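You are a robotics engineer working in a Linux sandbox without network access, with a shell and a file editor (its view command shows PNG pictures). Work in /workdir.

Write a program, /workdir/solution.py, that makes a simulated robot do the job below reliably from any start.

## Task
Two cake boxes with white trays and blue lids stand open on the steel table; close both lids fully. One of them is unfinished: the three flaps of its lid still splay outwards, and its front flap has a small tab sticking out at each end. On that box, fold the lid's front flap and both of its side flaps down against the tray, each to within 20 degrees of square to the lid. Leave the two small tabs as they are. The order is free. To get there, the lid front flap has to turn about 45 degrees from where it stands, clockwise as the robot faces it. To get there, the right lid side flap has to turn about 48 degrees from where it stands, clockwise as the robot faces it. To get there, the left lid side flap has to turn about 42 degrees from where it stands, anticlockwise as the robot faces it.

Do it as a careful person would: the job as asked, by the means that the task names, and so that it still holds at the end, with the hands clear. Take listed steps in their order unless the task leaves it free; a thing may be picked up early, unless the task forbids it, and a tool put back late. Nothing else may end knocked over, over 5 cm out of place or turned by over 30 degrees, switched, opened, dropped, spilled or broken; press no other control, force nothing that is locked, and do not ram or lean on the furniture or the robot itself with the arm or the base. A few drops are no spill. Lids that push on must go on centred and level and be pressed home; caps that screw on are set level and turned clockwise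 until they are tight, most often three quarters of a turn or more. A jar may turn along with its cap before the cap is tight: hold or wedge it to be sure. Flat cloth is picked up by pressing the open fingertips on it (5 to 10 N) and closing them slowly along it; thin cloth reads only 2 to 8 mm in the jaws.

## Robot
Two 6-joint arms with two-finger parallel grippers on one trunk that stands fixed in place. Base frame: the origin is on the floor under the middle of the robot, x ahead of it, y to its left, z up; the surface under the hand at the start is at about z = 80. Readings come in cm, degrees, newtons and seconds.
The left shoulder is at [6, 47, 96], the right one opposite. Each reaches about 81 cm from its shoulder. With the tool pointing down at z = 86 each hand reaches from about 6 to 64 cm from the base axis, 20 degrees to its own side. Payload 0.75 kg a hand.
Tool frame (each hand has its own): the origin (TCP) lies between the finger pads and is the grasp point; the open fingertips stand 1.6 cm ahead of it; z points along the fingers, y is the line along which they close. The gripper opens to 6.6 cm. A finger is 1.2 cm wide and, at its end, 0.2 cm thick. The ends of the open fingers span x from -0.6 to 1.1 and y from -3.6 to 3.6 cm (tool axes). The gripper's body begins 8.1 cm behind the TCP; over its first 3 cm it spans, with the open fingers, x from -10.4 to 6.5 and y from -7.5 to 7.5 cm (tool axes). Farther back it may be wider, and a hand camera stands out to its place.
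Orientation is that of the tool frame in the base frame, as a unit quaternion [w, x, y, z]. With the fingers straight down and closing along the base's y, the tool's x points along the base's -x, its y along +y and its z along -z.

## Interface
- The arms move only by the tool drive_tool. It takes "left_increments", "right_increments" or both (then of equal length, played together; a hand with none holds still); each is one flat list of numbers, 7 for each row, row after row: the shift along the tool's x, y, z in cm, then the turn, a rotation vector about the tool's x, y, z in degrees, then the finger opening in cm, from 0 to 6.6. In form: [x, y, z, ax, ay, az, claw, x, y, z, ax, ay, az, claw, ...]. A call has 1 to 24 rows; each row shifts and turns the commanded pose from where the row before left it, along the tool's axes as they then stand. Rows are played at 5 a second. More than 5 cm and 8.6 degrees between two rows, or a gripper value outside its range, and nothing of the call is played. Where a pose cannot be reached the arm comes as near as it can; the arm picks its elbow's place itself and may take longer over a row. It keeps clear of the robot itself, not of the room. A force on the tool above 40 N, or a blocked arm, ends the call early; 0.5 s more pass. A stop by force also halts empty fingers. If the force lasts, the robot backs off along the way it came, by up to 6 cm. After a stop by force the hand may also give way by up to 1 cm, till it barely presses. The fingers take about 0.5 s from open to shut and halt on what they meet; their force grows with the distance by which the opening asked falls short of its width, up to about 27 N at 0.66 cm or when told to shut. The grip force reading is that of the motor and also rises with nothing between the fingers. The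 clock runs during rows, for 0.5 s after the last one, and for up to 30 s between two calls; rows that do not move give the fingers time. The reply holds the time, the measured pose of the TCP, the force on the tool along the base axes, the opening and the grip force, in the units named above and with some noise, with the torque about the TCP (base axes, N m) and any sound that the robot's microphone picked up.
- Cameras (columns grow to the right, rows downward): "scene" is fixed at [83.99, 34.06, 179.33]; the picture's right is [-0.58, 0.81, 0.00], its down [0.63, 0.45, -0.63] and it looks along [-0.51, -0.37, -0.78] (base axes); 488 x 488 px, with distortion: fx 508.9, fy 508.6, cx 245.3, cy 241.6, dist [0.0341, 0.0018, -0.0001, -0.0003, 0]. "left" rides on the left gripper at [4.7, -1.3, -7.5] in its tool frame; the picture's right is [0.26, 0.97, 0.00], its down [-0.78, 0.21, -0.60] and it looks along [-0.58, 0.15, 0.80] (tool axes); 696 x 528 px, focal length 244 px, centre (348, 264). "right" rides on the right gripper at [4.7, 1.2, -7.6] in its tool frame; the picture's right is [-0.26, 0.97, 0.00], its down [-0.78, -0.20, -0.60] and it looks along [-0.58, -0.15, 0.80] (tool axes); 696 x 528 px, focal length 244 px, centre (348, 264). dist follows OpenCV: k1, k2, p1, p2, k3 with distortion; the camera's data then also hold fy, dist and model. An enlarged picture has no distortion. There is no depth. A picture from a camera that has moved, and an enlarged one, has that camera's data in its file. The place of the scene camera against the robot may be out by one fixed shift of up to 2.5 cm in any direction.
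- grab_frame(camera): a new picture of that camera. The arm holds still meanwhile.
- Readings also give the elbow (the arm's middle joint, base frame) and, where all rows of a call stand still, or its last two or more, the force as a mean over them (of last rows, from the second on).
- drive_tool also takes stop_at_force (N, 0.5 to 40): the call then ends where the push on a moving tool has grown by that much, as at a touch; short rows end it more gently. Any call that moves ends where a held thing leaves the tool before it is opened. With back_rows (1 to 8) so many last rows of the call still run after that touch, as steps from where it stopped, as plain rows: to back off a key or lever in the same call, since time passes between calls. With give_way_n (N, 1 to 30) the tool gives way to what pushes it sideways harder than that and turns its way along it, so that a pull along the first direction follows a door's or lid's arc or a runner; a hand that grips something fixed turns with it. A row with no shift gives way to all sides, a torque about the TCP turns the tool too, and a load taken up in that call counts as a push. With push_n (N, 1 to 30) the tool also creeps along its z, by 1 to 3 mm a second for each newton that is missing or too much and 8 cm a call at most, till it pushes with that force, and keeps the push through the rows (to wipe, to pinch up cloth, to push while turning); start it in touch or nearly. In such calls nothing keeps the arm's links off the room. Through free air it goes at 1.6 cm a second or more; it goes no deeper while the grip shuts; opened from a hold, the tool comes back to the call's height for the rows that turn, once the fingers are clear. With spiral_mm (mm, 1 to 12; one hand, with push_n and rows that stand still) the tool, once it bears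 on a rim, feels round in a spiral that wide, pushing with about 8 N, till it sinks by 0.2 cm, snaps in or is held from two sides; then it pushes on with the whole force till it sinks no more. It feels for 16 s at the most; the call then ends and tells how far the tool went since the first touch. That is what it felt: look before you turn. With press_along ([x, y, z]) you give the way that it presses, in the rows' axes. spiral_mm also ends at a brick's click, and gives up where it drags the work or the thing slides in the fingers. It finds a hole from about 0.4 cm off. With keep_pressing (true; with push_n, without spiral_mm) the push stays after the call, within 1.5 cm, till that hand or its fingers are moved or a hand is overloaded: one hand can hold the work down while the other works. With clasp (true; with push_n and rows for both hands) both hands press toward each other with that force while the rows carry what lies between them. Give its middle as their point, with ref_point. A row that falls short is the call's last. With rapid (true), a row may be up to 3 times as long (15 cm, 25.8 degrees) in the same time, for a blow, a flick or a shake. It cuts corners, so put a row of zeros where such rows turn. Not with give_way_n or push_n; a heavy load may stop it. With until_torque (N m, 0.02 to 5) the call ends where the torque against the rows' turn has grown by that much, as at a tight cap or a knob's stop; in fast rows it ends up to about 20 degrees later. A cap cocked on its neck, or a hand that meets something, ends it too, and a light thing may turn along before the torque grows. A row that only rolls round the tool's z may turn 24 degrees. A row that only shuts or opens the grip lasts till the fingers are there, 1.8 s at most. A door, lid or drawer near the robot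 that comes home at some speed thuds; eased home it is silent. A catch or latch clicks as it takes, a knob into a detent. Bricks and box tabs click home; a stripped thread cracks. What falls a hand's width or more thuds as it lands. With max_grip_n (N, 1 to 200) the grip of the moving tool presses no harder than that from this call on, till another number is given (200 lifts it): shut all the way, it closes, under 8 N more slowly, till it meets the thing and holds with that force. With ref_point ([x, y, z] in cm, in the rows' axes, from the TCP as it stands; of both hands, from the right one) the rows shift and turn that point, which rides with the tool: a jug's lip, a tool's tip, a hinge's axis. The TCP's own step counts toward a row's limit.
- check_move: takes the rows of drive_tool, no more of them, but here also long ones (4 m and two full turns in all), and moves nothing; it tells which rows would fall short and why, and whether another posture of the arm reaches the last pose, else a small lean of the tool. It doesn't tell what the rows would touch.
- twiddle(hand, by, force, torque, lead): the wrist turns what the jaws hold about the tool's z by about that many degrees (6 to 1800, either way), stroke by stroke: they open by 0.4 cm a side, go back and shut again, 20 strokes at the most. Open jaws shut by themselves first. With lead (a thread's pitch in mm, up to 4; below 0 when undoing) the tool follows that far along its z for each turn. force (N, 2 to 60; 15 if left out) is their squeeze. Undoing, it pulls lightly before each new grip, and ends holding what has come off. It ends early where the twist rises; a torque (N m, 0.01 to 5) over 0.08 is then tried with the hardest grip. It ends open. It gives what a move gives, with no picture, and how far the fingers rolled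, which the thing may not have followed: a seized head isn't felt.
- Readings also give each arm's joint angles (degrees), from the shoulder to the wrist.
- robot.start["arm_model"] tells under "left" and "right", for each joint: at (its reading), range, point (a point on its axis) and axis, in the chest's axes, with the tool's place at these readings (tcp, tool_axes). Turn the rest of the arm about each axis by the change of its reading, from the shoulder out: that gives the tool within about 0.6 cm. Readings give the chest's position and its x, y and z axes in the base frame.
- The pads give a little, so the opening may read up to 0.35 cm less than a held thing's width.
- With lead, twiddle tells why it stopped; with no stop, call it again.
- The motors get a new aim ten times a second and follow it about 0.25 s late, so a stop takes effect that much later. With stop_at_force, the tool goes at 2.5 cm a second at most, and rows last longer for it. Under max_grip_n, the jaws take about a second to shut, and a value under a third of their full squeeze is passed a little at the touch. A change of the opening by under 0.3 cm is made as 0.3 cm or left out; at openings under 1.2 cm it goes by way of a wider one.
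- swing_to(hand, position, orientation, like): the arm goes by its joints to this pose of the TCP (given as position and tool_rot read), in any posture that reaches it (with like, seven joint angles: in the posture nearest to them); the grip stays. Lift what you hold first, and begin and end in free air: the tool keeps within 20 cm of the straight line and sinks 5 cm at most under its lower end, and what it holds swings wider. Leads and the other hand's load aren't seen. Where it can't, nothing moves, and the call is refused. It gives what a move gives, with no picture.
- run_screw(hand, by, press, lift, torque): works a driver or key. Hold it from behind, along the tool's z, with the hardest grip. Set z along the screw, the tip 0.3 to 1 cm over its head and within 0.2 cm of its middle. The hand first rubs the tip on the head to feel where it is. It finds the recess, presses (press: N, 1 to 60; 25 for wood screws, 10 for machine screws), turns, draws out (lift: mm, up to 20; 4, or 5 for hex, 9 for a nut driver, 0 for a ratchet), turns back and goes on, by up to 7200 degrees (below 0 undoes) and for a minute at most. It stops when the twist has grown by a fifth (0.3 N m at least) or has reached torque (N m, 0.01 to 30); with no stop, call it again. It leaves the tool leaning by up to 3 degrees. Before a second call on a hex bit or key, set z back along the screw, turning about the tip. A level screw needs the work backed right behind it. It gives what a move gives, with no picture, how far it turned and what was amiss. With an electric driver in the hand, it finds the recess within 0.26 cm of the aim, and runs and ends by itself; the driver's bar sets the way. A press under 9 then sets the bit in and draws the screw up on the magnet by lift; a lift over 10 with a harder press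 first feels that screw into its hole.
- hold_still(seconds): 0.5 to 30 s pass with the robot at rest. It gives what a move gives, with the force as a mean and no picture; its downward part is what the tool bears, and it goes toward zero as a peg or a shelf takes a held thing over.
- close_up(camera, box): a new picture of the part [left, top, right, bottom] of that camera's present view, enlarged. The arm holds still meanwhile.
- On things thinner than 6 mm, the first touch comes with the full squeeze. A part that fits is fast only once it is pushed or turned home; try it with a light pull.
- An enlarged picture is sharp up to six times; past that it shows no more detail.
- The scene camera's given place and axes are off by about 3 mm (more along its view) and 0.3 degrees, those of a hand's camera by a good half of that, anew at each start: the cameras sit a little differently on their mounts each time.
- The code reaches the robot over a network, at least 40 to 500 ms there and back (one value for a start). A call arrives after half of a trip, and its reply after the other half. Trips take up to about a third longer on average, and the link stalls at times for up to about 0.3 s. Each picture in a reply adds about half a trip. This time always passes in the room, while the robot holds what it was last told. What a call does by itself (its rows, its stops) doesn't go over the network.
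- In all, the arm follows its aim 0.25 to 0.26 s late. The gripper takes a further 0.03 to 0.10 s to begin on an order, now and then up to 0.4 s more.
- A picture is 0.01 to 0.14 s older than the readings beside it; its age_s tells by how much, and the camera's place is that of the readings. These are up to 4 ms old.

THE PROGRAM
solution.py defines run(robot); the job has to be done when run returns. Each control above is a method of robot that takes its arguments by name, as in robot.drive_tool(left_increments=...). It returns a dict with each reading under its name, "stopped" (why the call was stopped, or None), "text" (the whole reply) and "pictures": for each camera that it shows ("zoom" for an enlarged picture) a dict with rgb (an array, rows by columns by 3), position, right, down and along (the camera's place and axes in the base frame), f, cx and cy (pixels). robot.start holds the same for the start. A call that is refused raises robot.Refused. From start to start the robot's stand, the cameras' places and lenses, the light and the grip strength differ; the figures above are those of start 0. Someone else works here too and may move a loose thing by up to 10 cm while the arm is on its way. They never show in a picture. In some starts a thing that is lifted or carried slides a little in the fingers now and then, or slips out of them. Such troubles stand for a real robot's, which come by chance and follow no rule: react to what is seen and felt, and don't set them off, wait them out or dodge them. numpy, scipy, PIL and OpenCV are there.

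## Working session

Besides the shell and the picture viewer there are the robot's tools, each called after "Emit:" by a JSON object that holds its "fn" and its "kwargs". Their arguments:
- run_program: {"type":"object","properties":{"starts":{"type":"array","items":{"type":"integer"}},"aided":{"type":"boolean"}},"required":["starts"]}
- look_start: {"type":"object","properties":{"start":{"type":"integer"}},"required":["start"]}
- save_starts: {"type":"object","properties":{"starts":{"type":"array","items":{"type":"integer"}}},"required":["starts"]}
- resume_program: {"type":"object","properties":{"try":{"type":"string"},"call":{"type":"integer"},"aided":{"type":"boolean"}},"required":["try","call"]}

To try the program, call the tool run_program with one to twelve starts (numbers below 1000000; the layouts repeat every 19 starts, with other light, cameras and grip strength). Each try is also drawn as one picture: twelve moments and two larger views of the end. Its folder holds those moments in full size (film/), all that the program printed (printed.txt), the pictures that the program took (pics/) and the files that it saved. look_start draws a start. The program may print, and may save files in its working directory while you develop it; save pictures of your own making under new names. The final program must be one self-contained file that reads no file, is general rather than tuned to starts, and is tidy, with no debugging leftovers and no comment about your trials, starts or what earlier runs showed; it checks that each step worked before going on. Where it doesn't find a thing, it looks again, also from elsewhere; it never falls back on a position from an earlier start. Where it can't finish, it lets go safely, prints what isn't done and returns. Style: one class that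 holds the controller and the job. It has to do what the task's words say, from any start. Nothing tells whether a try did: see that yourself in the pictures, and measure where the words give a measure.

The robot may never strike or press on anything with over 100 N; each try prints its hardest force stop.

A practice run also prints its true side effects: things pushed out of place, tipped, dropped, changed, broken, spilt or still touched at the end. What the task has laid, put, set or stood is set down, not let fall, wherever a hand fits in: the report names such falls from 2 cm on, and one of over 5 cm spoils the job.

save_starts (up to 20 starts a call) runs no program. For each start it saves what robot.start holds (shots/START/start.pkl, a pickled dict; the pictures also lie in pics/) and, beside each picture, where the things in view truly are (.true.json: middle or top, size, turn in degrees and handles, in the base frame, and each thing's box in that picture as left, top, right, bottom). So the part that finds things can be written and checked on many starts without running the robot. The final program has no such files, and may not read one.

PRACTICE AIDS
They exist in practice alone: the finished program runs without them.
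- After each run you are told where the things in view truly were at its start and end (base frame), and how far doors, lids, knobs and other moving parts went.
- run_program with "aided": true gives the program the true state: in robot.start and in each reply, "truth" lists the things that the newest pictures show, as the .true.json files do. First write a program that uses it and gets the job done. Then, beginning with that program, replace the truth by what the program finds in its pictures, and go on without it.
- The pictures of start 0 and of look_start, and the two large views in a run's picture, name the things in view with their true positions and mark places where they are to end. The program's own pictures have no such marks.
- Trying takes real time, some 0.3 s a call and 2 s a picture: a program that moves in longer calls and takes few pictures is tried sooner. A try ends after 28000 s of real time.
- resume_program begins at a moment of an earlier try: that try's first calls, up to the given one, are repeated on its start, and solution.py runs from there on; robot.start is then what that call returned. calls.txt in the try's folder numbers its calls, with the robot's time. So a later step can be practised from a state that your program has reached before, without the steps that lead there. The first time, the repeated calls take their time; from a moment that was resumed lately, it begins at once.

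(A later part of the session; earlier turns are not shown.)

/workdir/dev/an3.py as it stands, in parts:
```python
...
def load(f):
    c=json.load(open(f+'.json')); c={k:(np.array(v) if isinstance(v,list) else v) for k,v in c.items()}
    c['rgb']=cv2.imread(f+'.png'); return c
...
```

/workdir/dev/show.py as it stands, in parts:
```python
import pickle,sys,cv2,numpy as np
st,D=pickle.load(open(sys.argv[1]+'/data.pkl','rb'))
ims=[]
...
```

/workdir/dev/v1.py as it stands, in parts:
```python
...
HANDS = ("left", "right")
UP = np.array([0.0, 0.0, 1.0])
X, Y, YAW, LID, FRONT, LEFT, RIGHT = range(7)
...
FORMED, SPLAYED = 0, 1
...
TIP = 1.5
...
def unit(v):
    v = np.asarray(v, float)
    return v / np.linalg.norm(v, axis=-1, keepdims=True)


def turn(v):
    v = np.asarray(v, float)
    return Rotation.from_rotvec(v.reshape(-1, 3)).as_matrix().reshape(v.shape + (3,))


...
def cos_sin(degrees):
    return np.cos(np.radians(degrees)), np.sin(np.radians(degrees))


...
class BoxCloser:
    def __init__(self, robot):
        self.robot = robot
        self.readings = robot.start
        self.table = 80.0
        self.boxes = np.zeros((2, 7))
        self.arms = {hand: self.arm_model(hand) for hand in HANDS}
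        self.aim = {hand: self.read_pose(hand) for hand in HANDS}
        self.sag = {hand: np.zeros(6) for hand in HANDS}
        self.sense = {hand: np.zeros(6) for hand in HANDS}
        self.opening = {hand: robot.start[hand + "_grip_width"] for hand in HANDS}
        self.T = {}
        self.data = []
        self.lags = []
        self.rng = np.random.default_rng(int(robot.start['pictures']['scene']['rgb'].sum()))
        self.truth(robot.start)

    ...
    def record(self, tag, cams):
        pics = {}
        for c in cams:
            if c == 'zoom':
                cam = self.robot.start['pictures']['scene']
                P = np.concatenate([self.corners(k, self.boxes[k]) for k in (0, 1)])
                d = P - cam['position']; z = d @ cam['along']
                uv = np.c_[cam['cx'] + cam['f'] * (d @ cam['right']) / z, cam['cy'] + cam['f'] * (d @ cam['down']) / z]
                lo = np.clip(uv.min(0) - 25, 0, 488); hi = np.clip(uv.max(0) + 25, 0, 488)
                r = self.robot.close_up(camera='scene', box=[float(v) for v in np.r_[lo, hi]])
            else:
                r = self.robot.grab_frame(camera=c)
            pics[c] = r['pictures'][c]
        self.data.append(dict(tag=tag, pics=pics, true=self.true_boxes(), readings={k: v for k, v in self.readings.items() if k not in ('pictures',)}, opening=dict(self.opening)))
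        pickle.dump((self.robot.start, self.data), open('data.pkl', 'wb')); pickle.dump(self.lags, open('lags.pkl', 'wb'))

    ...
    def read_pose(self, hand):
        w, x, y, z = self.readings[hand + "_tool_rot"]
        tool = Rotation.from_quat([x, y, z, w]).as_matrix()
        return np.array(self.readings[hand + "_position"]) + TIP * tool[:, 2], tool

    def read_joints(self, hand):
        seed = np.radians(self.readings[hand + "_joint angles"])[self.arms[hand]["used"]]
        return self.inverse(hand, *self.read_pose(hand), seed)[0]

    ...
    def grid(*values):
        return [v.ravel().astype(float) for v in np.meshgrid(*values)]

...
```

```bash
cd /workdir && cat > dev/show2.py <<'E'
import pickle,sys,cv2,numpy as np
tags=sys.argv[1].split(',')
rows=[]
for run in sys.argv[2:]:
    st,D=pickle.load(open('runs/'+run+'/data.pkl','rb'))
    for d in D:
        if d['tag'] not in tags: continue
        ims=[]
        for c in ('zoom','left','right'):
            im=np.zeros((400,488 if c=='zoom' else 696,3),np.uint8)
            if c in d['pics']:
                a=d['pics'][c]['rgb'][:,:,::-1]
                if c=='zoom': a=cv2.resize(a,None,fx=400/a.shape[0],fy=400/a.shape[0]) if a.shape[0]>400 else a
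                a=a[:400,:im.shape[1]]; im[:a.shape[0],:a.shape[1]]=a
            cv2.putText(im,run[4:]+' '+d['tag'],(5,20),0,0.7,(0,255,0),2); ims.append(im)
        rows.append(np.hstack(ims))
cv2.imwrite('m.png',np.vstack(rows))
E
python3 dev/show2.py lidB 009_start1 009_start2 009_start6 009_start7 009_start11; grep -h "hold" runs/009_start1/printed.txt runs/009_start3/printed.txt | sed 's/A\[.*lw 90.0//' | cut -c1-150
```

```text
hold1 t=125.4  r tip [48.75 -7.93 88.81] F [ 9.6  9.7 -1.3] err [ 0.05  0.07 -0.19]
hold2 t=128.2  r tip [49.05 -7.85 88.34] F [11.8 11.1  9.5] err [0.35 0.15 0.34]
hold3 t=135.8  r tip [49.1  -7.83 88.34] F [6.  5.2 9.7] err [0.4  0.17 0.34]
hold1 t=158.3  r tip [48.94 -7.84 89.14] F [  0.4  -0.1 -10.3] err [0.04 0.06 0.14]
hold2 t=161.1  r tip [49.33 -7.54 88.81] F [4.4 4.8 5.1] err [0.43 0.36 0.81]
hold3 t=176.6  r tip [49.52 -7.42 88.52] F [-1.4 -1.8 10.3] err [0.62 0.48 0.52]
hold1 t=197.4  l tip [48.8  -5.21 89.06] F [-10.9  11.6   1.8] err [0.17 0.08 0.06]
hold2 t=200.1  l tip [49.02 -5.59 88.8 ] F [-0.8  1.2  8.5] err [ 0.38 -0.3   0.8 ]
hold3 t=210.9  l tip [49.04 -5.63 88.81] F [-1.2  0.3  8.1] err [ 0.41 -0.33  0.81]
hold1 t=227.9  l tip [48.58 -5.34 88.83] F [ 1.3 -2.7  6.1] err [-0.16  0.02 -0.17]
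hold2 t=230.6  l tip [48.68 -5.47 88.81] F [ 0.6 -0.7  8.3] err [-0.06 -0.11  0.81]
hold3 t=246.4  l tip [48.75 -5.49 88.8 ] F [ 0.7 -0.4  8.9] err [ 0.01 -0.13  0.8 ]
hold1 t=266.8  l tip [51.77 -2.42 88.92] F [ 3.  -1.5  3.1] err [-0.    0.   -0.08]
hold2 t=269.5  l tip [51.97 -2.56 88.92] F [-1.2  1.3  8.2] err [ 0.21 -0.14  0.92]
hold3 t=280.3  l tip [52.03 -2.58 88.91] F [-0.2  0.5  9.1] err [ 0.26 -0.16  0.91]
hold1 t=299.8  l tip [51.8  -2.51 88.94] F [ 3.1 -2.4  7. ] err [ 0.03 -0.08 -0.06]
hold2 t=302.5  l tip [51.94 -2.61 88.93] F [-0.3  1.   8.9] err [ 0.17 -0.18  0.93]
hold3 t=318.3  l tip [51.96 -2.62 88.92] F [ 2.8 -0.8  7.4] err [ 0.19 -0.19  0.92]
hold1 t=110.3  r tip [ 53.88 -12.66  88.85] F [15.7 12.7  1. ] err [ 0.08  0.14 -0.15]
hold2 t=113.0  r tip [ 54.24 -12.49  88.44] F [12.1  8.5  9.9] err [0.44 0.31 0.44]
hold3 t=120.6  r tip [ 54.29 -12.49  88.45] F [5.8 4.7 7.9] err [0.49 0.31 0.45]
hold1 t=144.8  r tip [ 53.87 -12.96  88.82] F [17.4 10.7 -2.4] err [-0.03 -0.13 -0.18]
hold2 t=147.4  r tip [ 54.19 -12.76  88.45] F [12.5  7.8  9.8] err [0.29 0.07 0.45]
hold3 t=162.6  r tip [ 54.39 -12.95  88.46] F [7.7 2.7 8.6] err [ 0.49 -0.12  0.46]
hold1 t=183.4  l tip [51.23 -6.93 88.92] F [-0.3  0.8  4.6] err [-0.09 -0.05 -0.08]
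hold2 t=186.1  l tip [51.37 -7.08 88.32] F [ 7.  -7.6  9.8] err [ 0.05 -0.19  0.32]
hold3 t=196.5  l tip [51.42 -7.1  88.32] F [0.3 0.3 8.7] err [ 0.1  -0.21  0.32]
hold1 t=214.1  l tip [51.38 -6.79 88.9 ] F [-18.9  23.2  -2.2] err [ 0.04  0.06 -0.1 ]
hold2 t=216.7  l tip [51.66 -7.12 88.31] F [ 5.7 -5.9  9.7] err [ 0.33 -0.27  0.31]
hold3 t=230.5  l tip [51.76 -7.12 88.3 ] F [-2.2  3.5  8. ] err [ 0.42 -0.28  0.3 ]
hold1 t=250.1  l tip [51.62 -6.96 89.46] F [ 4.6 -3.5 11.2] err [0.14 0.04 0.46]
hold2 t=252.8  l tip [51.66 -6.98 89.45] F [ 8.6 -7.4  8.8] err [0.18 0.03 1.45]
hold3 t=263.2  l tip [51.63 -6.93 89.45] F [ 3.9 -4.   9.5] err [0.15 0.08 1.45]
    hold = self.plan_hold(holder, np.r_[path[[0, 1, -3, -1]], self.read_joints(hand)[None]])
  File "solution.py", line 394, in plan_hold
```

View /workdir/m.png

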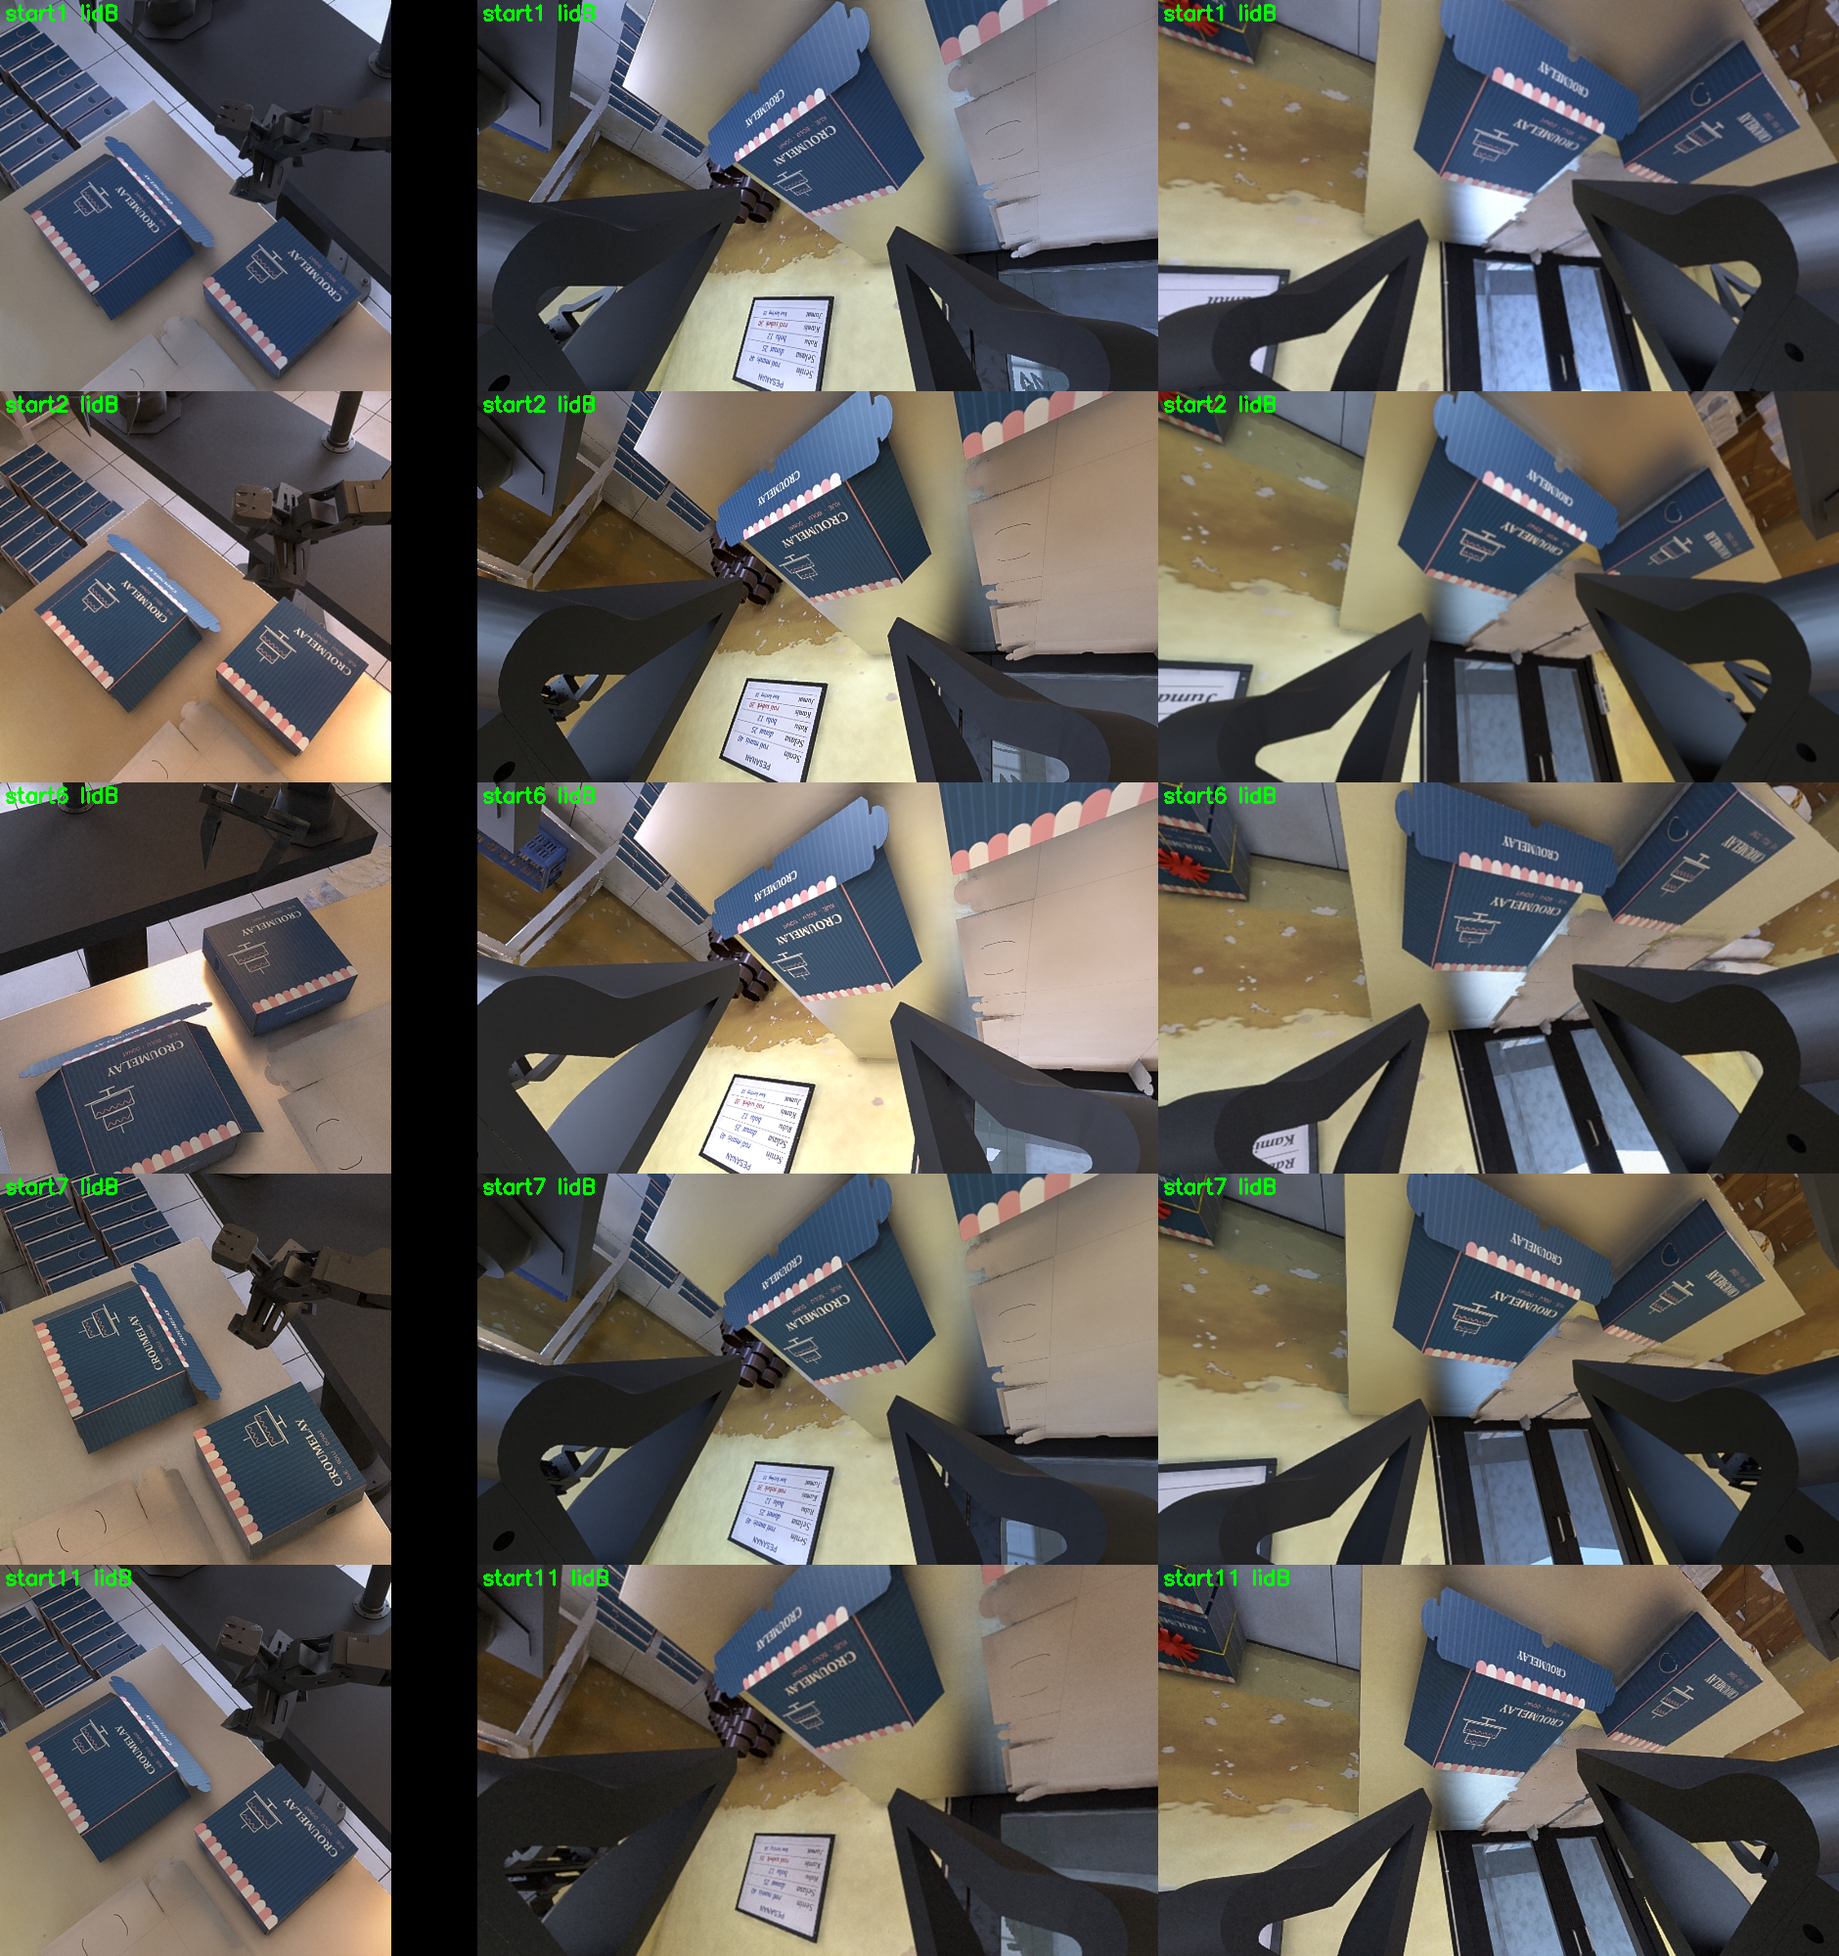

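```bash
cd /workdir && cat > dev/vis.py <<'E'
import cv2
import numpy as np
from scipy import ndimage
from scipy.spatial.transform import Rotation
import v1
from v1 import unit, turn, turn_vector, cos_sin, Trouble, HANDS, UP, X, Y, YAW, LID, FRONT, LEFT, RIGHT, FORMED, SPLAYED, TIP

KINDS = (FORMED, SPLAYED)
TABLE = 14
ERROR = {"scene": slice(15, 21), "left": slice(21, 27), "right": slice(27, 33)}
D = dict(tray=9.8, height=8.0, half=10.05, length=19.9, depth=6.8, fdepth=6.8, inset=0.2, band=2.1, fband=1.45, neck=14.75, tab=16.6, notch=1.1, k=0.3)
PRINT_SCALE = 20
NOTHING, PALE, BLUE = range(3)
FINGER_BALLS = np.array([[0.25, 0.2, -0.3, 0.65], [0.25, 0.4, -1.3, 0.95], [0.25, 0.7, -2.5, 1.3], [0.25, 1.0, -3.8, 1.6], [0, 1.6, -5.2, 2.0], [0, 2.3, -6.7, 2.5]])


class Vis(v1.BoxCloser):
    def setup(self):
        self.state = np.zeros(33)
        self.state[TABLE] = 80
        self.boxes = self.state[:14].reshape(2, 7)
        self.boxes[:, LID:] = [60, 90, 90, 90], [36, 45, 48, 42]
        self.prints = [self.draw_print(kind) for kind in KINDS]
        self.outlines = [self.trace(p) for p in self.prints]
        self.fixed_spread = np.diag(np.array([1.0, 1.5, 1.5, 1.5, 0.3, 0.3, 0.3]) ** 2)

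    @staticmethod
    def draw_print(kind):
        a, b = np.meshgrid(np.arange(-18, 18, 1 / PRINT_SCALE), np.arange(-1, 22, 1 / PRINT_SCALE))
        a, b = np.abs(a + 0.5 / PRINT_SCALE), b + 0.5 / PRINT_SCALE
        def card(half, depth):
            return (a < half) & (b > 0) & (b < depth)
        def band(depth):
            return (a < D['half']) & (b < depth - 0.2)
        front = card(D['half'], D['fdepth'])
        if kind == SPLAYED:
            front = card(D['neck'], D['fdepth']) | (np.hypot(a - D['tab'] + 1.8, b - D['fdepth'] / 2) < 1.8)
        front &= np.hypot(a, b - D['fdepth']) > D['notch']
        lid, side, wall = card(D['half'], D['length']), card(D['length'] / 2 - D['inset'], D['depth']), card(D['tray'], D['height'])
        return np.array([lid * np.where(band(D['band']), PALE, BLUE), front * np.where(band(D['fband']), PALE, BLUE),
                         side * BLUE, side * BLUE, wall * BLUE, wall * PALE, wall * PALE, wall * PALE], np.uint8)

    @staticmethod
    def trace(prints):
        rows = []
        for panel, drawing in enumerate(prints):
            blue = (drawing == BLUE).astype(np.uint8)
            slope = np.stack(np.gradient(cv2.GaussianBlur(blue.astype(np.float32), (0, 0), 3))[::-1], -1)
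            for contour in cv2.findContours(blue, cv2.RETR_LIST, cv2.CHAIN_APPROX_NONE)[0]:
                pixels = contour[7::14, 0]
                inward = unit(slope[pixels[:, 1], pixels[:, 0]])
                places = (pixels + 0.5 - 0.5 * inward) / PRINT_SCALE - [18, 1]
                rows.append(np.c_[np.full(len(pixels), panel), places, inward])
        return np.concatenate(rows)

    def frames(self, state, kind):
        box = state[7 * kind:7 * kind + 7]
        c, s = cos_sin(box[YAW])
        back, left = np.array([c, s, 0]), np.array([-s, c, 0])
        foot = np.array([box[X], box[Y], state[TABLE]])
        hinge = foot + D['tray'] * back + D['height'] * UP
        c, s = cos_sin(box[LID])
        ahead, top = -c * back + s * UP, s * back + c * UP
        frames = [[hinge, left, ahead, top]]
        for angle, out, along, reach in zip(box[FRONT:], (ahead, left, -left), (left, ahead, ahead), (D['length'] / 2, D['half'], D['half'])):
            c, s = cos_sin(angle)
            frames.append([hinge + D['length'] / 2 * ahead + reach * out, along, c * out - s * top, s * out + c * top])
        for out, along in ((back, left), (-back, left), (left, back), (-left, back)):
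            frames.append([foot + D['tray'] * out, along, UP, out])
        return np.array(frames)

    def make_view(self, name, picture):
        rgb = cv2.GaussianBlur(picture["rgb"].astype(np.float32), (0, 0), 0.7)
        blueness = np.log(rgb[..., 2] + 15) - (1 + D['k']) * np.log(rgb[..., 0] + 15)
        position = np.array(picture["position"])
        balls = []
        for hand in HANDS:
            tip, tool = self.read_pose(hand)
            if hand != name:
                centres, radii = self.balls(hand, self.read_joints(hand))
                balls.append(np.c_[centres, radii + 1.5])
            for side in (-1, 1):
                local = (FINGER_BALLS[:, :3] + [0, self.opening[hand] / 2, 0]) * [1, side, 1]
                balls.append(np.c_[tip + local @ tool.T, FINGER_BALLS[:, 3] + (0 if hand == name else 1.5)])
        view = {"name": name, "rgb": rgb, "blueness": blueness, "position": position, "f": picture["f"],
                "centre": np.array([picture["cx"], picture["cy"]]),
                "axes": np.array([picture["right"], picture["down"], picture["along"]]),
                "pivot": position if name == "scene" else self.read_pose(name)[0]}
        balls = np.concatenate(balls)
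        v, u = np.mgrid[:rgb.shape[0]:4, :rgb.shape[1]:4]
        rays = self.rays(view, np.stack([u, v], -1) + 1.5)
        offset = balls[:, :3] - position
        along = rays @ offset.T
        covered = ((along > 0) & (np.sum(offset ** 2, 1) - along ** 2 < balls[:, 3] ** 2)).any(-1)
        view["free"] = cv2.resize((~covered).astype(np.float32), rgb.shape[1::-1])
        view["free"][[0, -1]] = view["free"][:, [0, -1]] = 0
        return view

    @staticmethod
    def rays(view, pixels):
        return unit((pixels - view["centre"]) / view["f"] @ view["axes"][:2] + view["axes"][2])

    @staticmethod
    def project(view, error, points):
        """error: (..., 6)."""
        points = (points - view["pivot"] - error[..., None, :3]) @ turn(np.radians(error[..., 3:]))
        seen = (points + view["pivot"] - view["position"]) @ view["axes"].T
        return view["centre"] + view["f"] * seen[..., :2] / np.maximum(seen[..., 2:], 1)

    @staticmethod
    def sample(picture, pixels):
        flat = pixels.reshape(-1, 2)
        return ndimage.map_coordinates(picture, [flat[:, 1], flat[:, 0]], order=1, mode="nearest").reshape(pixels.shape[:-1])

    def shade(self, view, state, kinds, pixels):
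        error = state[ERROR[view["name"]]]
        rot = turn(np.radians(error[3:]))
        eye = view["pivot"] + error[:3] + rot @ (view["position"] - view["pivot"])
        rays = self.rays(view, pixels) @ rot.T
        nearest, owner = np.full(len(rays), np.inf), np.full(len(rays), -1)
        for kind in kinds:
            for panel, (frame, drawing) in enumerate(zip(self.frames(state, kind), self.prints[kind])):
                start, way = frame[1:] @ (eye - frame[0]), rays @ frame[1:].T
                far = -start[2] / np.where(way[:, 2] == 0, 1e-9, way[:, 2])
                cell = (start[:2] + far[:, None] * way[:, :2] + [18, 1]) * PRINT_SCALE
                cell = np.clip(cell, 0, np.array(drawing.shape[::-1]) - 1).astype(int)
                colour = drawing[cell[:, 1], cell[:, 0]]
                hit = (colour != NOTHING) & (far > 0) & (far < nearest)
                nearest[hit] = far[hit]
                owner[hit] = np.where((colour[hit] == BLUE) & (start[2] > 0), 8 * kind + panel, -1)
        return owner

    def places(self, state, kind, outline, inward=0.0):
        frames = self.frames(state, kind)[outline[:, 0].astype(int)]
        local = outline[:, 1:3] + inward * outline[:, 3:]
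        return frames[:, 0] + local[:, :1] * frames[:, 1] + local[:, 1:] * frames[:, 2]

    def edges(self, view, state, kind, kinds, margin=2.5):
        outline, error = self.outlines[kind], state[ERROR[view["name"]]]
        pixels = self.project(view, error, self.places(state, kind, outline))
        inward = self.project(view, error, self.places(state, kind, outline, 0.05)) - pixels
        beside = outline + 0.05 * np.c_[np.zeros(len(outline)), outline[:, 4], -outline[:, 3], np.zeros((len(outline), 2))]
        along = self.project(view, error, self.places(state, kind, beside)) - pixels + 1e-9
        normal = unit(along)[:, ::-1] * [1, -1]
        normal *= np.where(np.sum(normal * inward, 1, keepdims=True) < 0, -1, 1)
        owner = 8 * kind + outline[:, 0]
        keep = ((self.shade(view, state, kinds, pixels + 0.3 * normal) == owner) & (self.shade(view, state, kinds, pixels + margin * normal) >= 0)
                & (self.shade(view, state, kinds, pixels - 0.7 * normal) < 0) & (self.shade(view, state, kinds, pixels - margin * normal) < 0))
        length = np.linalg.norm(along, axis=1) * 14
        return outline[keep], pixels[keep], normal[keep], length[keep]

    def agreement(self, view, pixels, normal, length, reach):
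        key = "blurred", reach
        if key not in view:
            view[key] = cv2.GaussianBlur(view["blueness"], (0, 0), reach / 2)
        contrast = self.sample(view[key], pixels + reach * normal) - self.sample(view[key], pixels - reach * normal)
        return np.sum(self.sample(view["free"], pixels) * np.minimum(length, 8) * (np.clip(contrast / 0.35, -0.5, 1) - 0.4), -1)

    def match(self, view, pixels, normal, reach):
        steps = np.arange(-reach - 3, reach + 3.1, 0.5)
        probes = pixels[:, None] + steps[:, None] * normal[:, None]
        profile = self.sample(view["blueness"], probes)
        contrast = ndimage.gaussian_filter1d(profile, 2, order=1) * 6
        appeal = np.minimum(contrast, 0.3 + 0.2 * contrast) * (1 - 0.4 * (steps / (reach + 3)) ** 2)
        best = 6 + np.argmax(appeal[:, 6:-6], 1)
        colours = np.stack([self.sample(view["rgb"][..., c], probes) for c in range(3)], -1)
        change = np.sum(np.gradient(colours, axis=1) ** 2, -1) ** 2 + 1e-9
        rows, near = np.arange(len(pixels))[:, None], best[:, None] + np.arange(-4, 5)
        offset = np.sum(change[rows, near] * steps[near], 1) / change[rows, near].sum(1)
        strong = contrast[rows[:, 0], best] > 0.08
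        free = self.sample(view["free"], probes).min(1) > 0.5
        return offset, strong, free

    def align(self, view, kinds):
        """Coarse search for the turn of a hand camera."""
        where = ERROR[view["name"]]
        for span, reach in ((8, 8), (2, 4)):
            found = [self.edges(view, self.state, kind, kinds) for kind in kinds]
            points = np.concatenate([self.places(self.state, kind, f[0]) for kind, f in zip(kinds, found)])
            normal, length = (np.concatenate([f[i] for f in found]) for i in (2, 3))
            steps = np.linspace(-span, span, 9)
            turns = np.stack(self.grid(steps, steps, steps[::2] * 0.75), 1) @ view["axes"]
            errors = self.state[where] + np.c_[0 * turns, turns]
            scores = self.agreement(view, self.project(view, errors, points), normal, length, reach)
            self.state[where] = errors[np.argmax(scores)]

    def score(self, views, state, kind, kinds, reach):
        return sum(self.agreement(view, *self.edges(view, state, kind, kinds)[1:], reach) for view in views)

    def sweep(self, views, kind, part, angles, kinds):
        trials = np.tile(self.state, (len(angles), 1))
        trials[:, 7 * kind + part] = angles
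        scores = np.array([self.score(views, trial, kind, kinds, 3) for trial in trials])
        scores -= 0.2 * np.abs(angles - self.boxes[kind, part])
        self.boxes[kind, part] = angles[np.argmax(scores)]

    def refine(self, views, kinds, mean, information, reaches=(10, 7, 5, 3, 3, 2)):
        nudges = np.r_[np.zeros((1, 33)), 0.01 * np.eye(33)]
        for reach in reaches:
            slopes, gaps, owners = [], [], []
            self.expected, self.found = np.zeros((2, 3, 8)), np.zeros((2, 3, 8))
            self.dbg = []
            for view in views:
                where = ERROR[view["name"]]
                for kind in kinds:
                    outline, pixels, normal, length = self.edges(view, self.state, kind, kinds)
                    if not len(outline):
                        continue
                    offset, strong, free = self.match(view, pixels, normal, reach)
                    slope = np.zeros((len(outline), 33))
                    for i in np.r_[7 * kind:7 * kind + 7, TABLE, where]:
                        trial = self.state + nudges[i + 1]
                        moved = self.project(view, trial[where], self.places(trial, kind, outline))
                        slope[:, i] = np.sum((moved - pixels) * normal, 1) / 0.01
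                    use = strong & free
                    weight = np.sqrt(np.minimum(length, 8) / 8)[use] / 2.0
                    slopes.append(slope[use]); gaps.append(offset[use]); owners.append(weight)
                    vi = list(ERROR).index(view['name'])
                    np.add.at(self.expected[kind, vi], outline[free, 0].astype(int), 1)
                    np.add.at(self.found[kind, vi], outline[use & (np.abs(offset) < 1.5), 0].astype(int), 1)
                    self.dbg.append((view, kind, outline, pixels, normal, offset, strong, free, length))
            slope, gap, weight = np.concatenate(slopes), np.concatenate(gaps), np.concatenate(owners)
            step = np.zeros(33)
            for scale in (reach / 2, reach / 3, reach / 4):
                w = weight ** 2 / (1 + ((gap - slope @ step) / max(scale, 0.7)) ** 2) ** 2
                hessian = slope.T @ (w[:, None] * slope) + information
                step = np.linalg.solve(hessian, slope.T @ (w * gap) + information @ (mean - self.state))
            self.state += step
        return np.linalg.inv(hessian)

    def draw(self, view, scale=1):
        im = np.clip(view["rgb"], 0, 255).astype(np.uint8)[:, :, ::-1].copy()
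        im[view["free"] < 0.5] = im[view["free"] < 0.5] // 2 + np.array([0, 0, 40], np.uint8)
        im = cv2.resize(im, None, fx=scale, fy=scale)
        for v, kind, outline, pixels, normal, offset, strong, free, length in self.dbg:
            if v is view:
                for p, o, s, f in zip(pixels, offset, strong, free):
                    if np.abs(p).max() < 2000:
                        cv2.circle(im, tuple(int(round(x)) for x in (p + 0.5) * scale - 0.5), 1, (128, 128, 128) if not f else (0, 255, 0) if s and abs(o) < 1.5 else (0, 0, 255), -1)
        return im
E
cat > dev/tv1.py <<'E'
import sys,pickle,numpy as np,cv2,time
sys.path.insert(0,'dev')
from vis import *
class R: pass
def load(run):
    st,Ds=pickle.load(open('runs/'+run+'/data.pkl','rb'))
    r=R(); r.start=st
    v=Vis(r); v.setup(); return v,Ds
def views_of(v,d):
    v.readings=d['readings']; v.opening=d['opening']
    return [v.make_view('scene' if c=='zoom' else c,p) for c,p in d['pics'].items()]
def scene_align(v,view):
    found=[v.edges(view,v.state,k,KINDS) for k in KINDS]
    pts=np.concatenate([v.places(v.state,k,f[0]) for k,f in zip(KINDS,found)])
    n,l=(np.concatenate([f[i] for f in found]) for i in (2,3))
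    s=np.linspace(-3,3,13); sh=np.stack(v.grid(s,s,s[::3]),1)@view['axes']
    e=np.c_[sh,0*sh]; sc=v.agreement(view,v.project(view,e,pts),n,l,4); v.state[ERROR['scene']]=e[np.argmax(sc)]
def fit_truth(v,d):
    views=views_of(v,d)
    v.state[:14]=d['true'].ravel(); v.state[21:]=0; v.state[15:21]=0; v.state[14]=80
    mean=v.state.copy()
    sig=np.r_[[.1,.1,.3,.3,.3,.3,.3]*2,.01,[2]*3,[.3]*3,([1]*3+[4]*3)*2]
    for w in views:
        if w['name']=='scene': scene_align(v,w)
        else: v.align(w,KINDS)
    v.refine(views,KINDS,mean,np.diag(sig**-2.))
    return views
if __name__=='__main__':
    v,Ds=load(sys.argv[1]); ims=[]
    for d in Ds:
        t=time.time(); views=fit_truth(v,d)
        print(d['tag'].ljust(8),'sc',v.state[15:21],'L',v.state[21:27],'R',v.state[27:33],(v.found.sum((0,2))/(v.expected.sum((0,2))+1e-9)),'%.1f'%(time.time()-t))
        if d['tag'] in sys.argv[2:]:
            row=np.zeros((400,488+696*2,3),np.uint8)
            for w in views:
                im=v.draw(w); x={'scene':0,'left':488,'right':488+696}[w['name']]
                if w['name']=='scene': im=im[60:460]
                im=im[:400]; row[:im.shape[0],x:x+im.shape[1]]=im
            ims.append(row)
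    if ims: cv2.imwrite('m.png',np.vstack(ims[:5]))
E
python3 dev/tv1.py 009_start7 survey lidB prefold
```

```text
survey   sc [ 0.   -0.94  0.17 -0.02 -0.07  0.12] L [ 0.43 -0.51  0.87 -2.27 -2.58 -1.33] R [-0.22  0.4   0.28  1.81 -2.16 -0.18] [0.81 0.94 0.96] 0.5
prelid   sc [ 0.15 -0.82  0.34 -0.04 -0.01  0.13] L [-0.29 -0.25  0.41 -3.25  1.95 -0.35] R [0. 0. 0. 0. 0. 0.] [0.78 0.93 0.  ] 0.3
lidA-    sc [ 0.22 -0.88  0.33 -0.    0.02  0.09] L [ 0.45 -0.49  0.89 -2.53 -3.06 -0.53] R [0. 0. 0. 0. 0. 0.] [0.77 0.97 0.  ] 0.3
lidA     sc [ 0.24 -0.98  0.34  0.02  0.02  0.08] L [ 0.46 -0.37  0.88 -2.72 -3.04 -0.49] R [0. 0. 0. 0. 0. 0.] [0.77 0.94 0.  ] 0.3
prelid   sc [ 0.26 -0.95  0.34  0.01  0.02  0.09] L [0. 0. 0. 0. 0. 0.] R [-0.44  0.59  0.39  1.56 -2.4  -0.05] [0.81 0.   0.8 ] 0.3
lidB-    sc [ 0.13 -1.05  0.16  0.03 -0.02  0.11] L [-0.42  0.17  0.41 -2.84  1.9   0.5 ] R [-0.24  0.49  0.58  1.56 -2.07  0.02] [0.88 0.92 0.92] 0.5
lidB     sc [ 0.17 -1.11  0.12  0.04 -0.    0.09] L [-0.41  0.4   0.26 -3.29  1.71  0.3 ] R [-0.29  0.48  0.53  1.56 -2.12  0.01] [0.89 0.91 0.93] 0.5
prefold  sc [ 0.22 -0.92  0.26 -0.    0.02  0.1 ] L [ 0.36  0.13  1.19 -3.98  1.7   0.95] R [-0.4   0.58  0.55  1.69 -1.52  0.06] [0.82 0.81 0.7 ] 0.5
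left-    sc [ 0.13 -1.11  0.14  0.05 -0.03  0.11] L [-0.41  0.25  0.35 -3.07  1.7   0.38] R [-0.31  0.5   0.47  1.61 -2.21 -0.07] [0.88 0.94 0.94] 0.5
left     sc [ 0.15 -0.99  0.12  0.02 -0.01  0.1 ] L [-0.59  0.4   0.21 -3.17  1.46  0.32] R [-0.36  0.53  0.55  1.54 -2.15 -0.13] [0.89 0.91 0.93] 0.5
prefold  sc [ 0.23 -0.99  0.06 -0.    0.02  0.06] L [ 0.01  0.49  0.65 -2.58  2.39  0.86] R [-0.13 -0.06  0.62  1.39 -3.61 -1.45] [0.84 0.83 0.85] 0.5
right-   sc [ 0.11 -0.94  0.14 -0.01 -0.03  0.14] L [-0.54  0.4   0.21 -3.25  1.49  0.28] R [-0.27  0.48  0.62  1.52 -2.1  -0.01] [0.87 0.9  0.87] 0.5
right    sc [ 0.11 -0.97  0.13 -0.01 -0.03  0.1 ] L [-0.56  0.41  0.26 -3.13  1.53  0.19] R [-0.43  0.45  0.65  1.55 -2.19 -0.02] [0.89 0.91 0.91] 0.5
prefold  sc [ 0.18 -0.91  0.29  0.01  0.    0.12] L [ 0.6   0.58  1.16 -3.62  0.63  1.76] R [-0.58  0.52  0.19  3.54  1.8   2.33] [0.82 0.84 0.53] 0.4
front-   sc [ 0.11 -0.96  0.15 -0.01 -0.03  0.09] L [-0.57  0.45  0.22 -3.17  1.45  0.11] R [-0.38  0.44  0.62  1.43 -2.04 -0.36] [0.88 0.91 0.92] 0.4
front    sc [ 0.22 -0.91  0.13 -0.03  0.02  0.07] L [-0.43  0.27  0.47 -2.93  1.65  0.18] R [-0.3   0.24  0.57  1.45 -2.04 -0.37] [0.83 0.98 0.93] 0.4
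```

View /workdir/m.png

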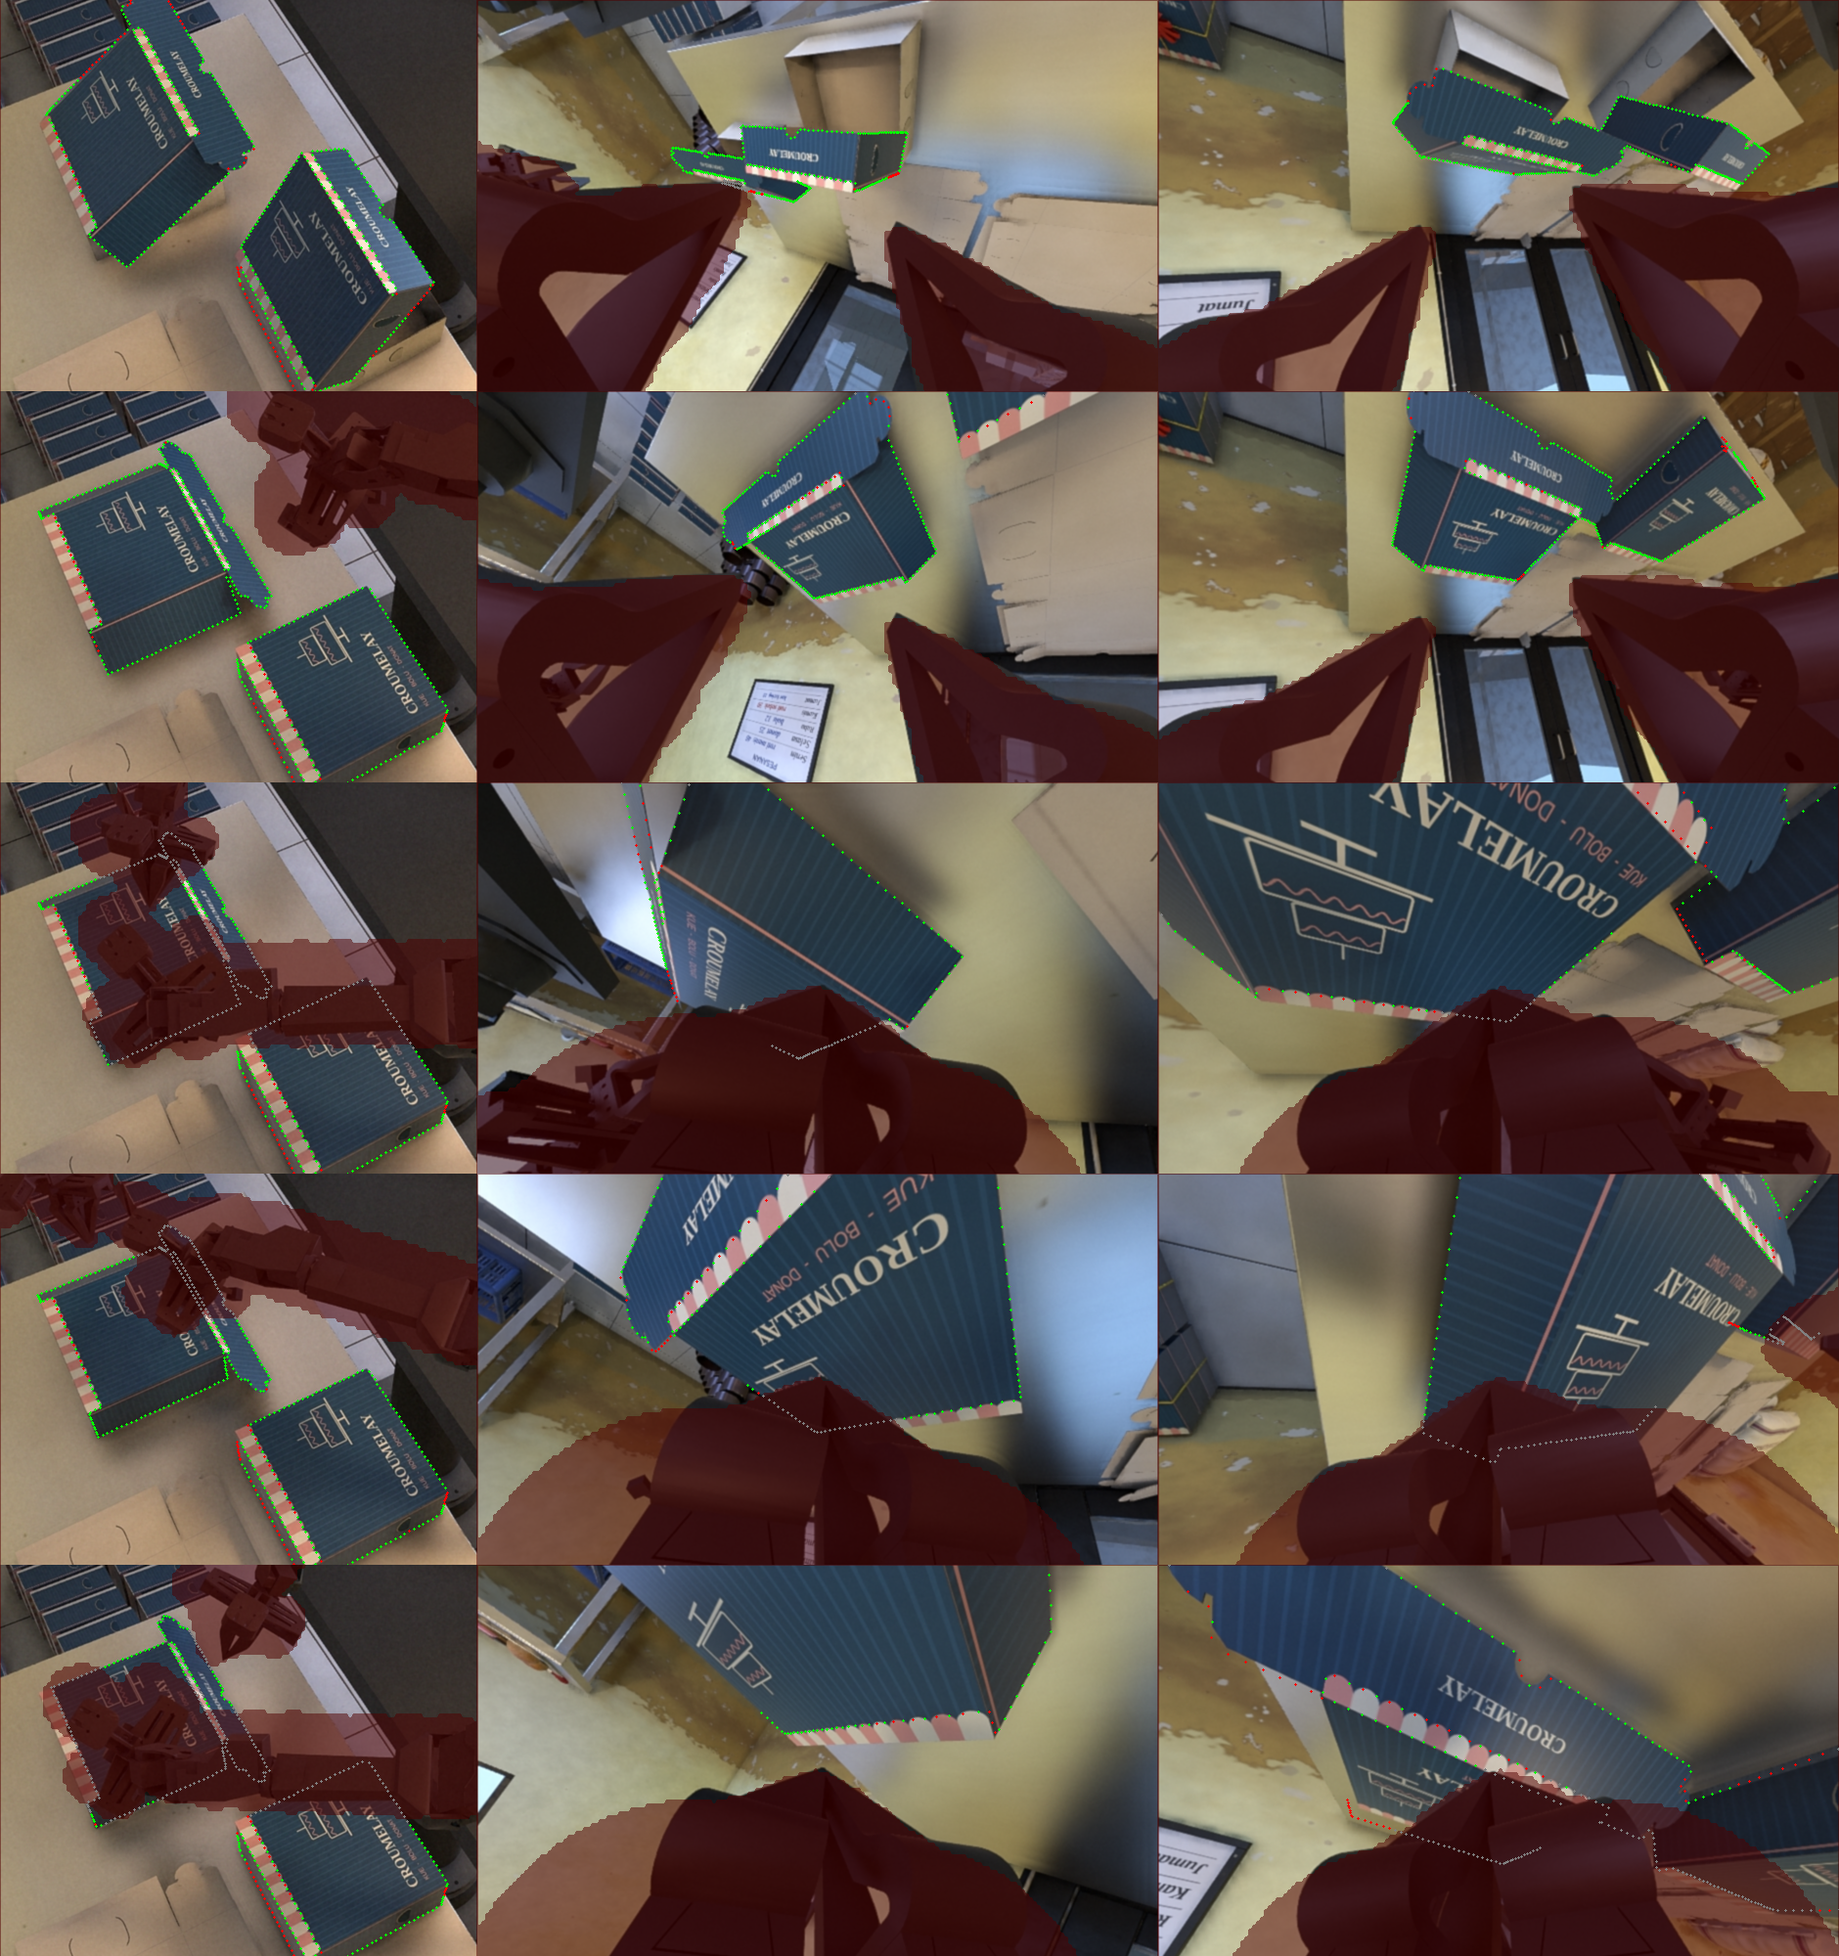

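```bash
cd /workdir && cat > dev/tv2.py <<'E'
import sys; sys.path.insert(0,'dev')
from tv1 import *
import vis
S=20
a,b=np.meshgrid(np.arange(-18,18,1/S)+.5/S,np.arange(-1,22,1/S)+.5/S)
acc=np.zeros((2,5)+a.shape+(3,)); wsum=np.zeros((2,5)+a.shape)
res={}
for run in sys.argv[1:]:
    v,Ds=load(run)
    for d in Ds:
        views=fit_truth(v,d)
        sup=v.found.sum((0,2))/(v.expected.sum((0,2))+1e-9)
        for w in views:
            if sup[list(ERROR).index(w['name'])]<0.75: continue
            for k in KINDS:
                F=v.frames(v.state,k)
                for p in range(5):
                    f=F[p]; c=f[0]+3*f[2]; ray=w['position']-c; dist=np.linalg.norm(ray); cos=ray@f[3]/dist
                    if cos<0.45: continue
                    n=460 if p==0 else 200
                    P=f[0]+a[:n,:,None]*f[1]+b[:n,:,None]*f[2]
                    uv=v.project(w,v.state[ERROR[w['name']]],P.reshape(-1,3)).reshape(n,-1,2).astype(np.float32)
                    fr=cv2.remap(w['free'],uv,None,1)>0.9
                    wt=fr*min(w['f']/dist*cos,10)**3
                    acc[k,p,:n]+=cv2.remap(w['rgb'],uv,None,1)*wt[...,None]; wsum[k,p,:n]+=wt
tex=(acc/(wsum[...,None]+1e-9)).astype(np.uint8)
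pickle.dump(tex,open('dev/tex.pkl','wb'))
cols=[]
for k in KINDS:
    ims=[]
    for p in range(5):
        im=tex[k,p][:,:,::-1].copy()
        for r in v.outlines[k]:
            if r[0]==p: cv2.circle(im,(int((r[1]+18)*S),int((r[2]+1)*S)),1,(0,255,0),-1)
        ims.append(im[:460 if p==0 else 200])
    cols.append(np.vstack(ims))
cv2.imwrite('m.png',cv2.resize(np.hstack(cols),None,fx=1.35,fy=1.35))
E
time python3 dev/tv2.py 008_start0 008_start5 009_start1 009_start2 009_start6 009_start7 009_start11
```

```text
real	1m6.506s
user	1m37.929s
sys	0m0.874s
```

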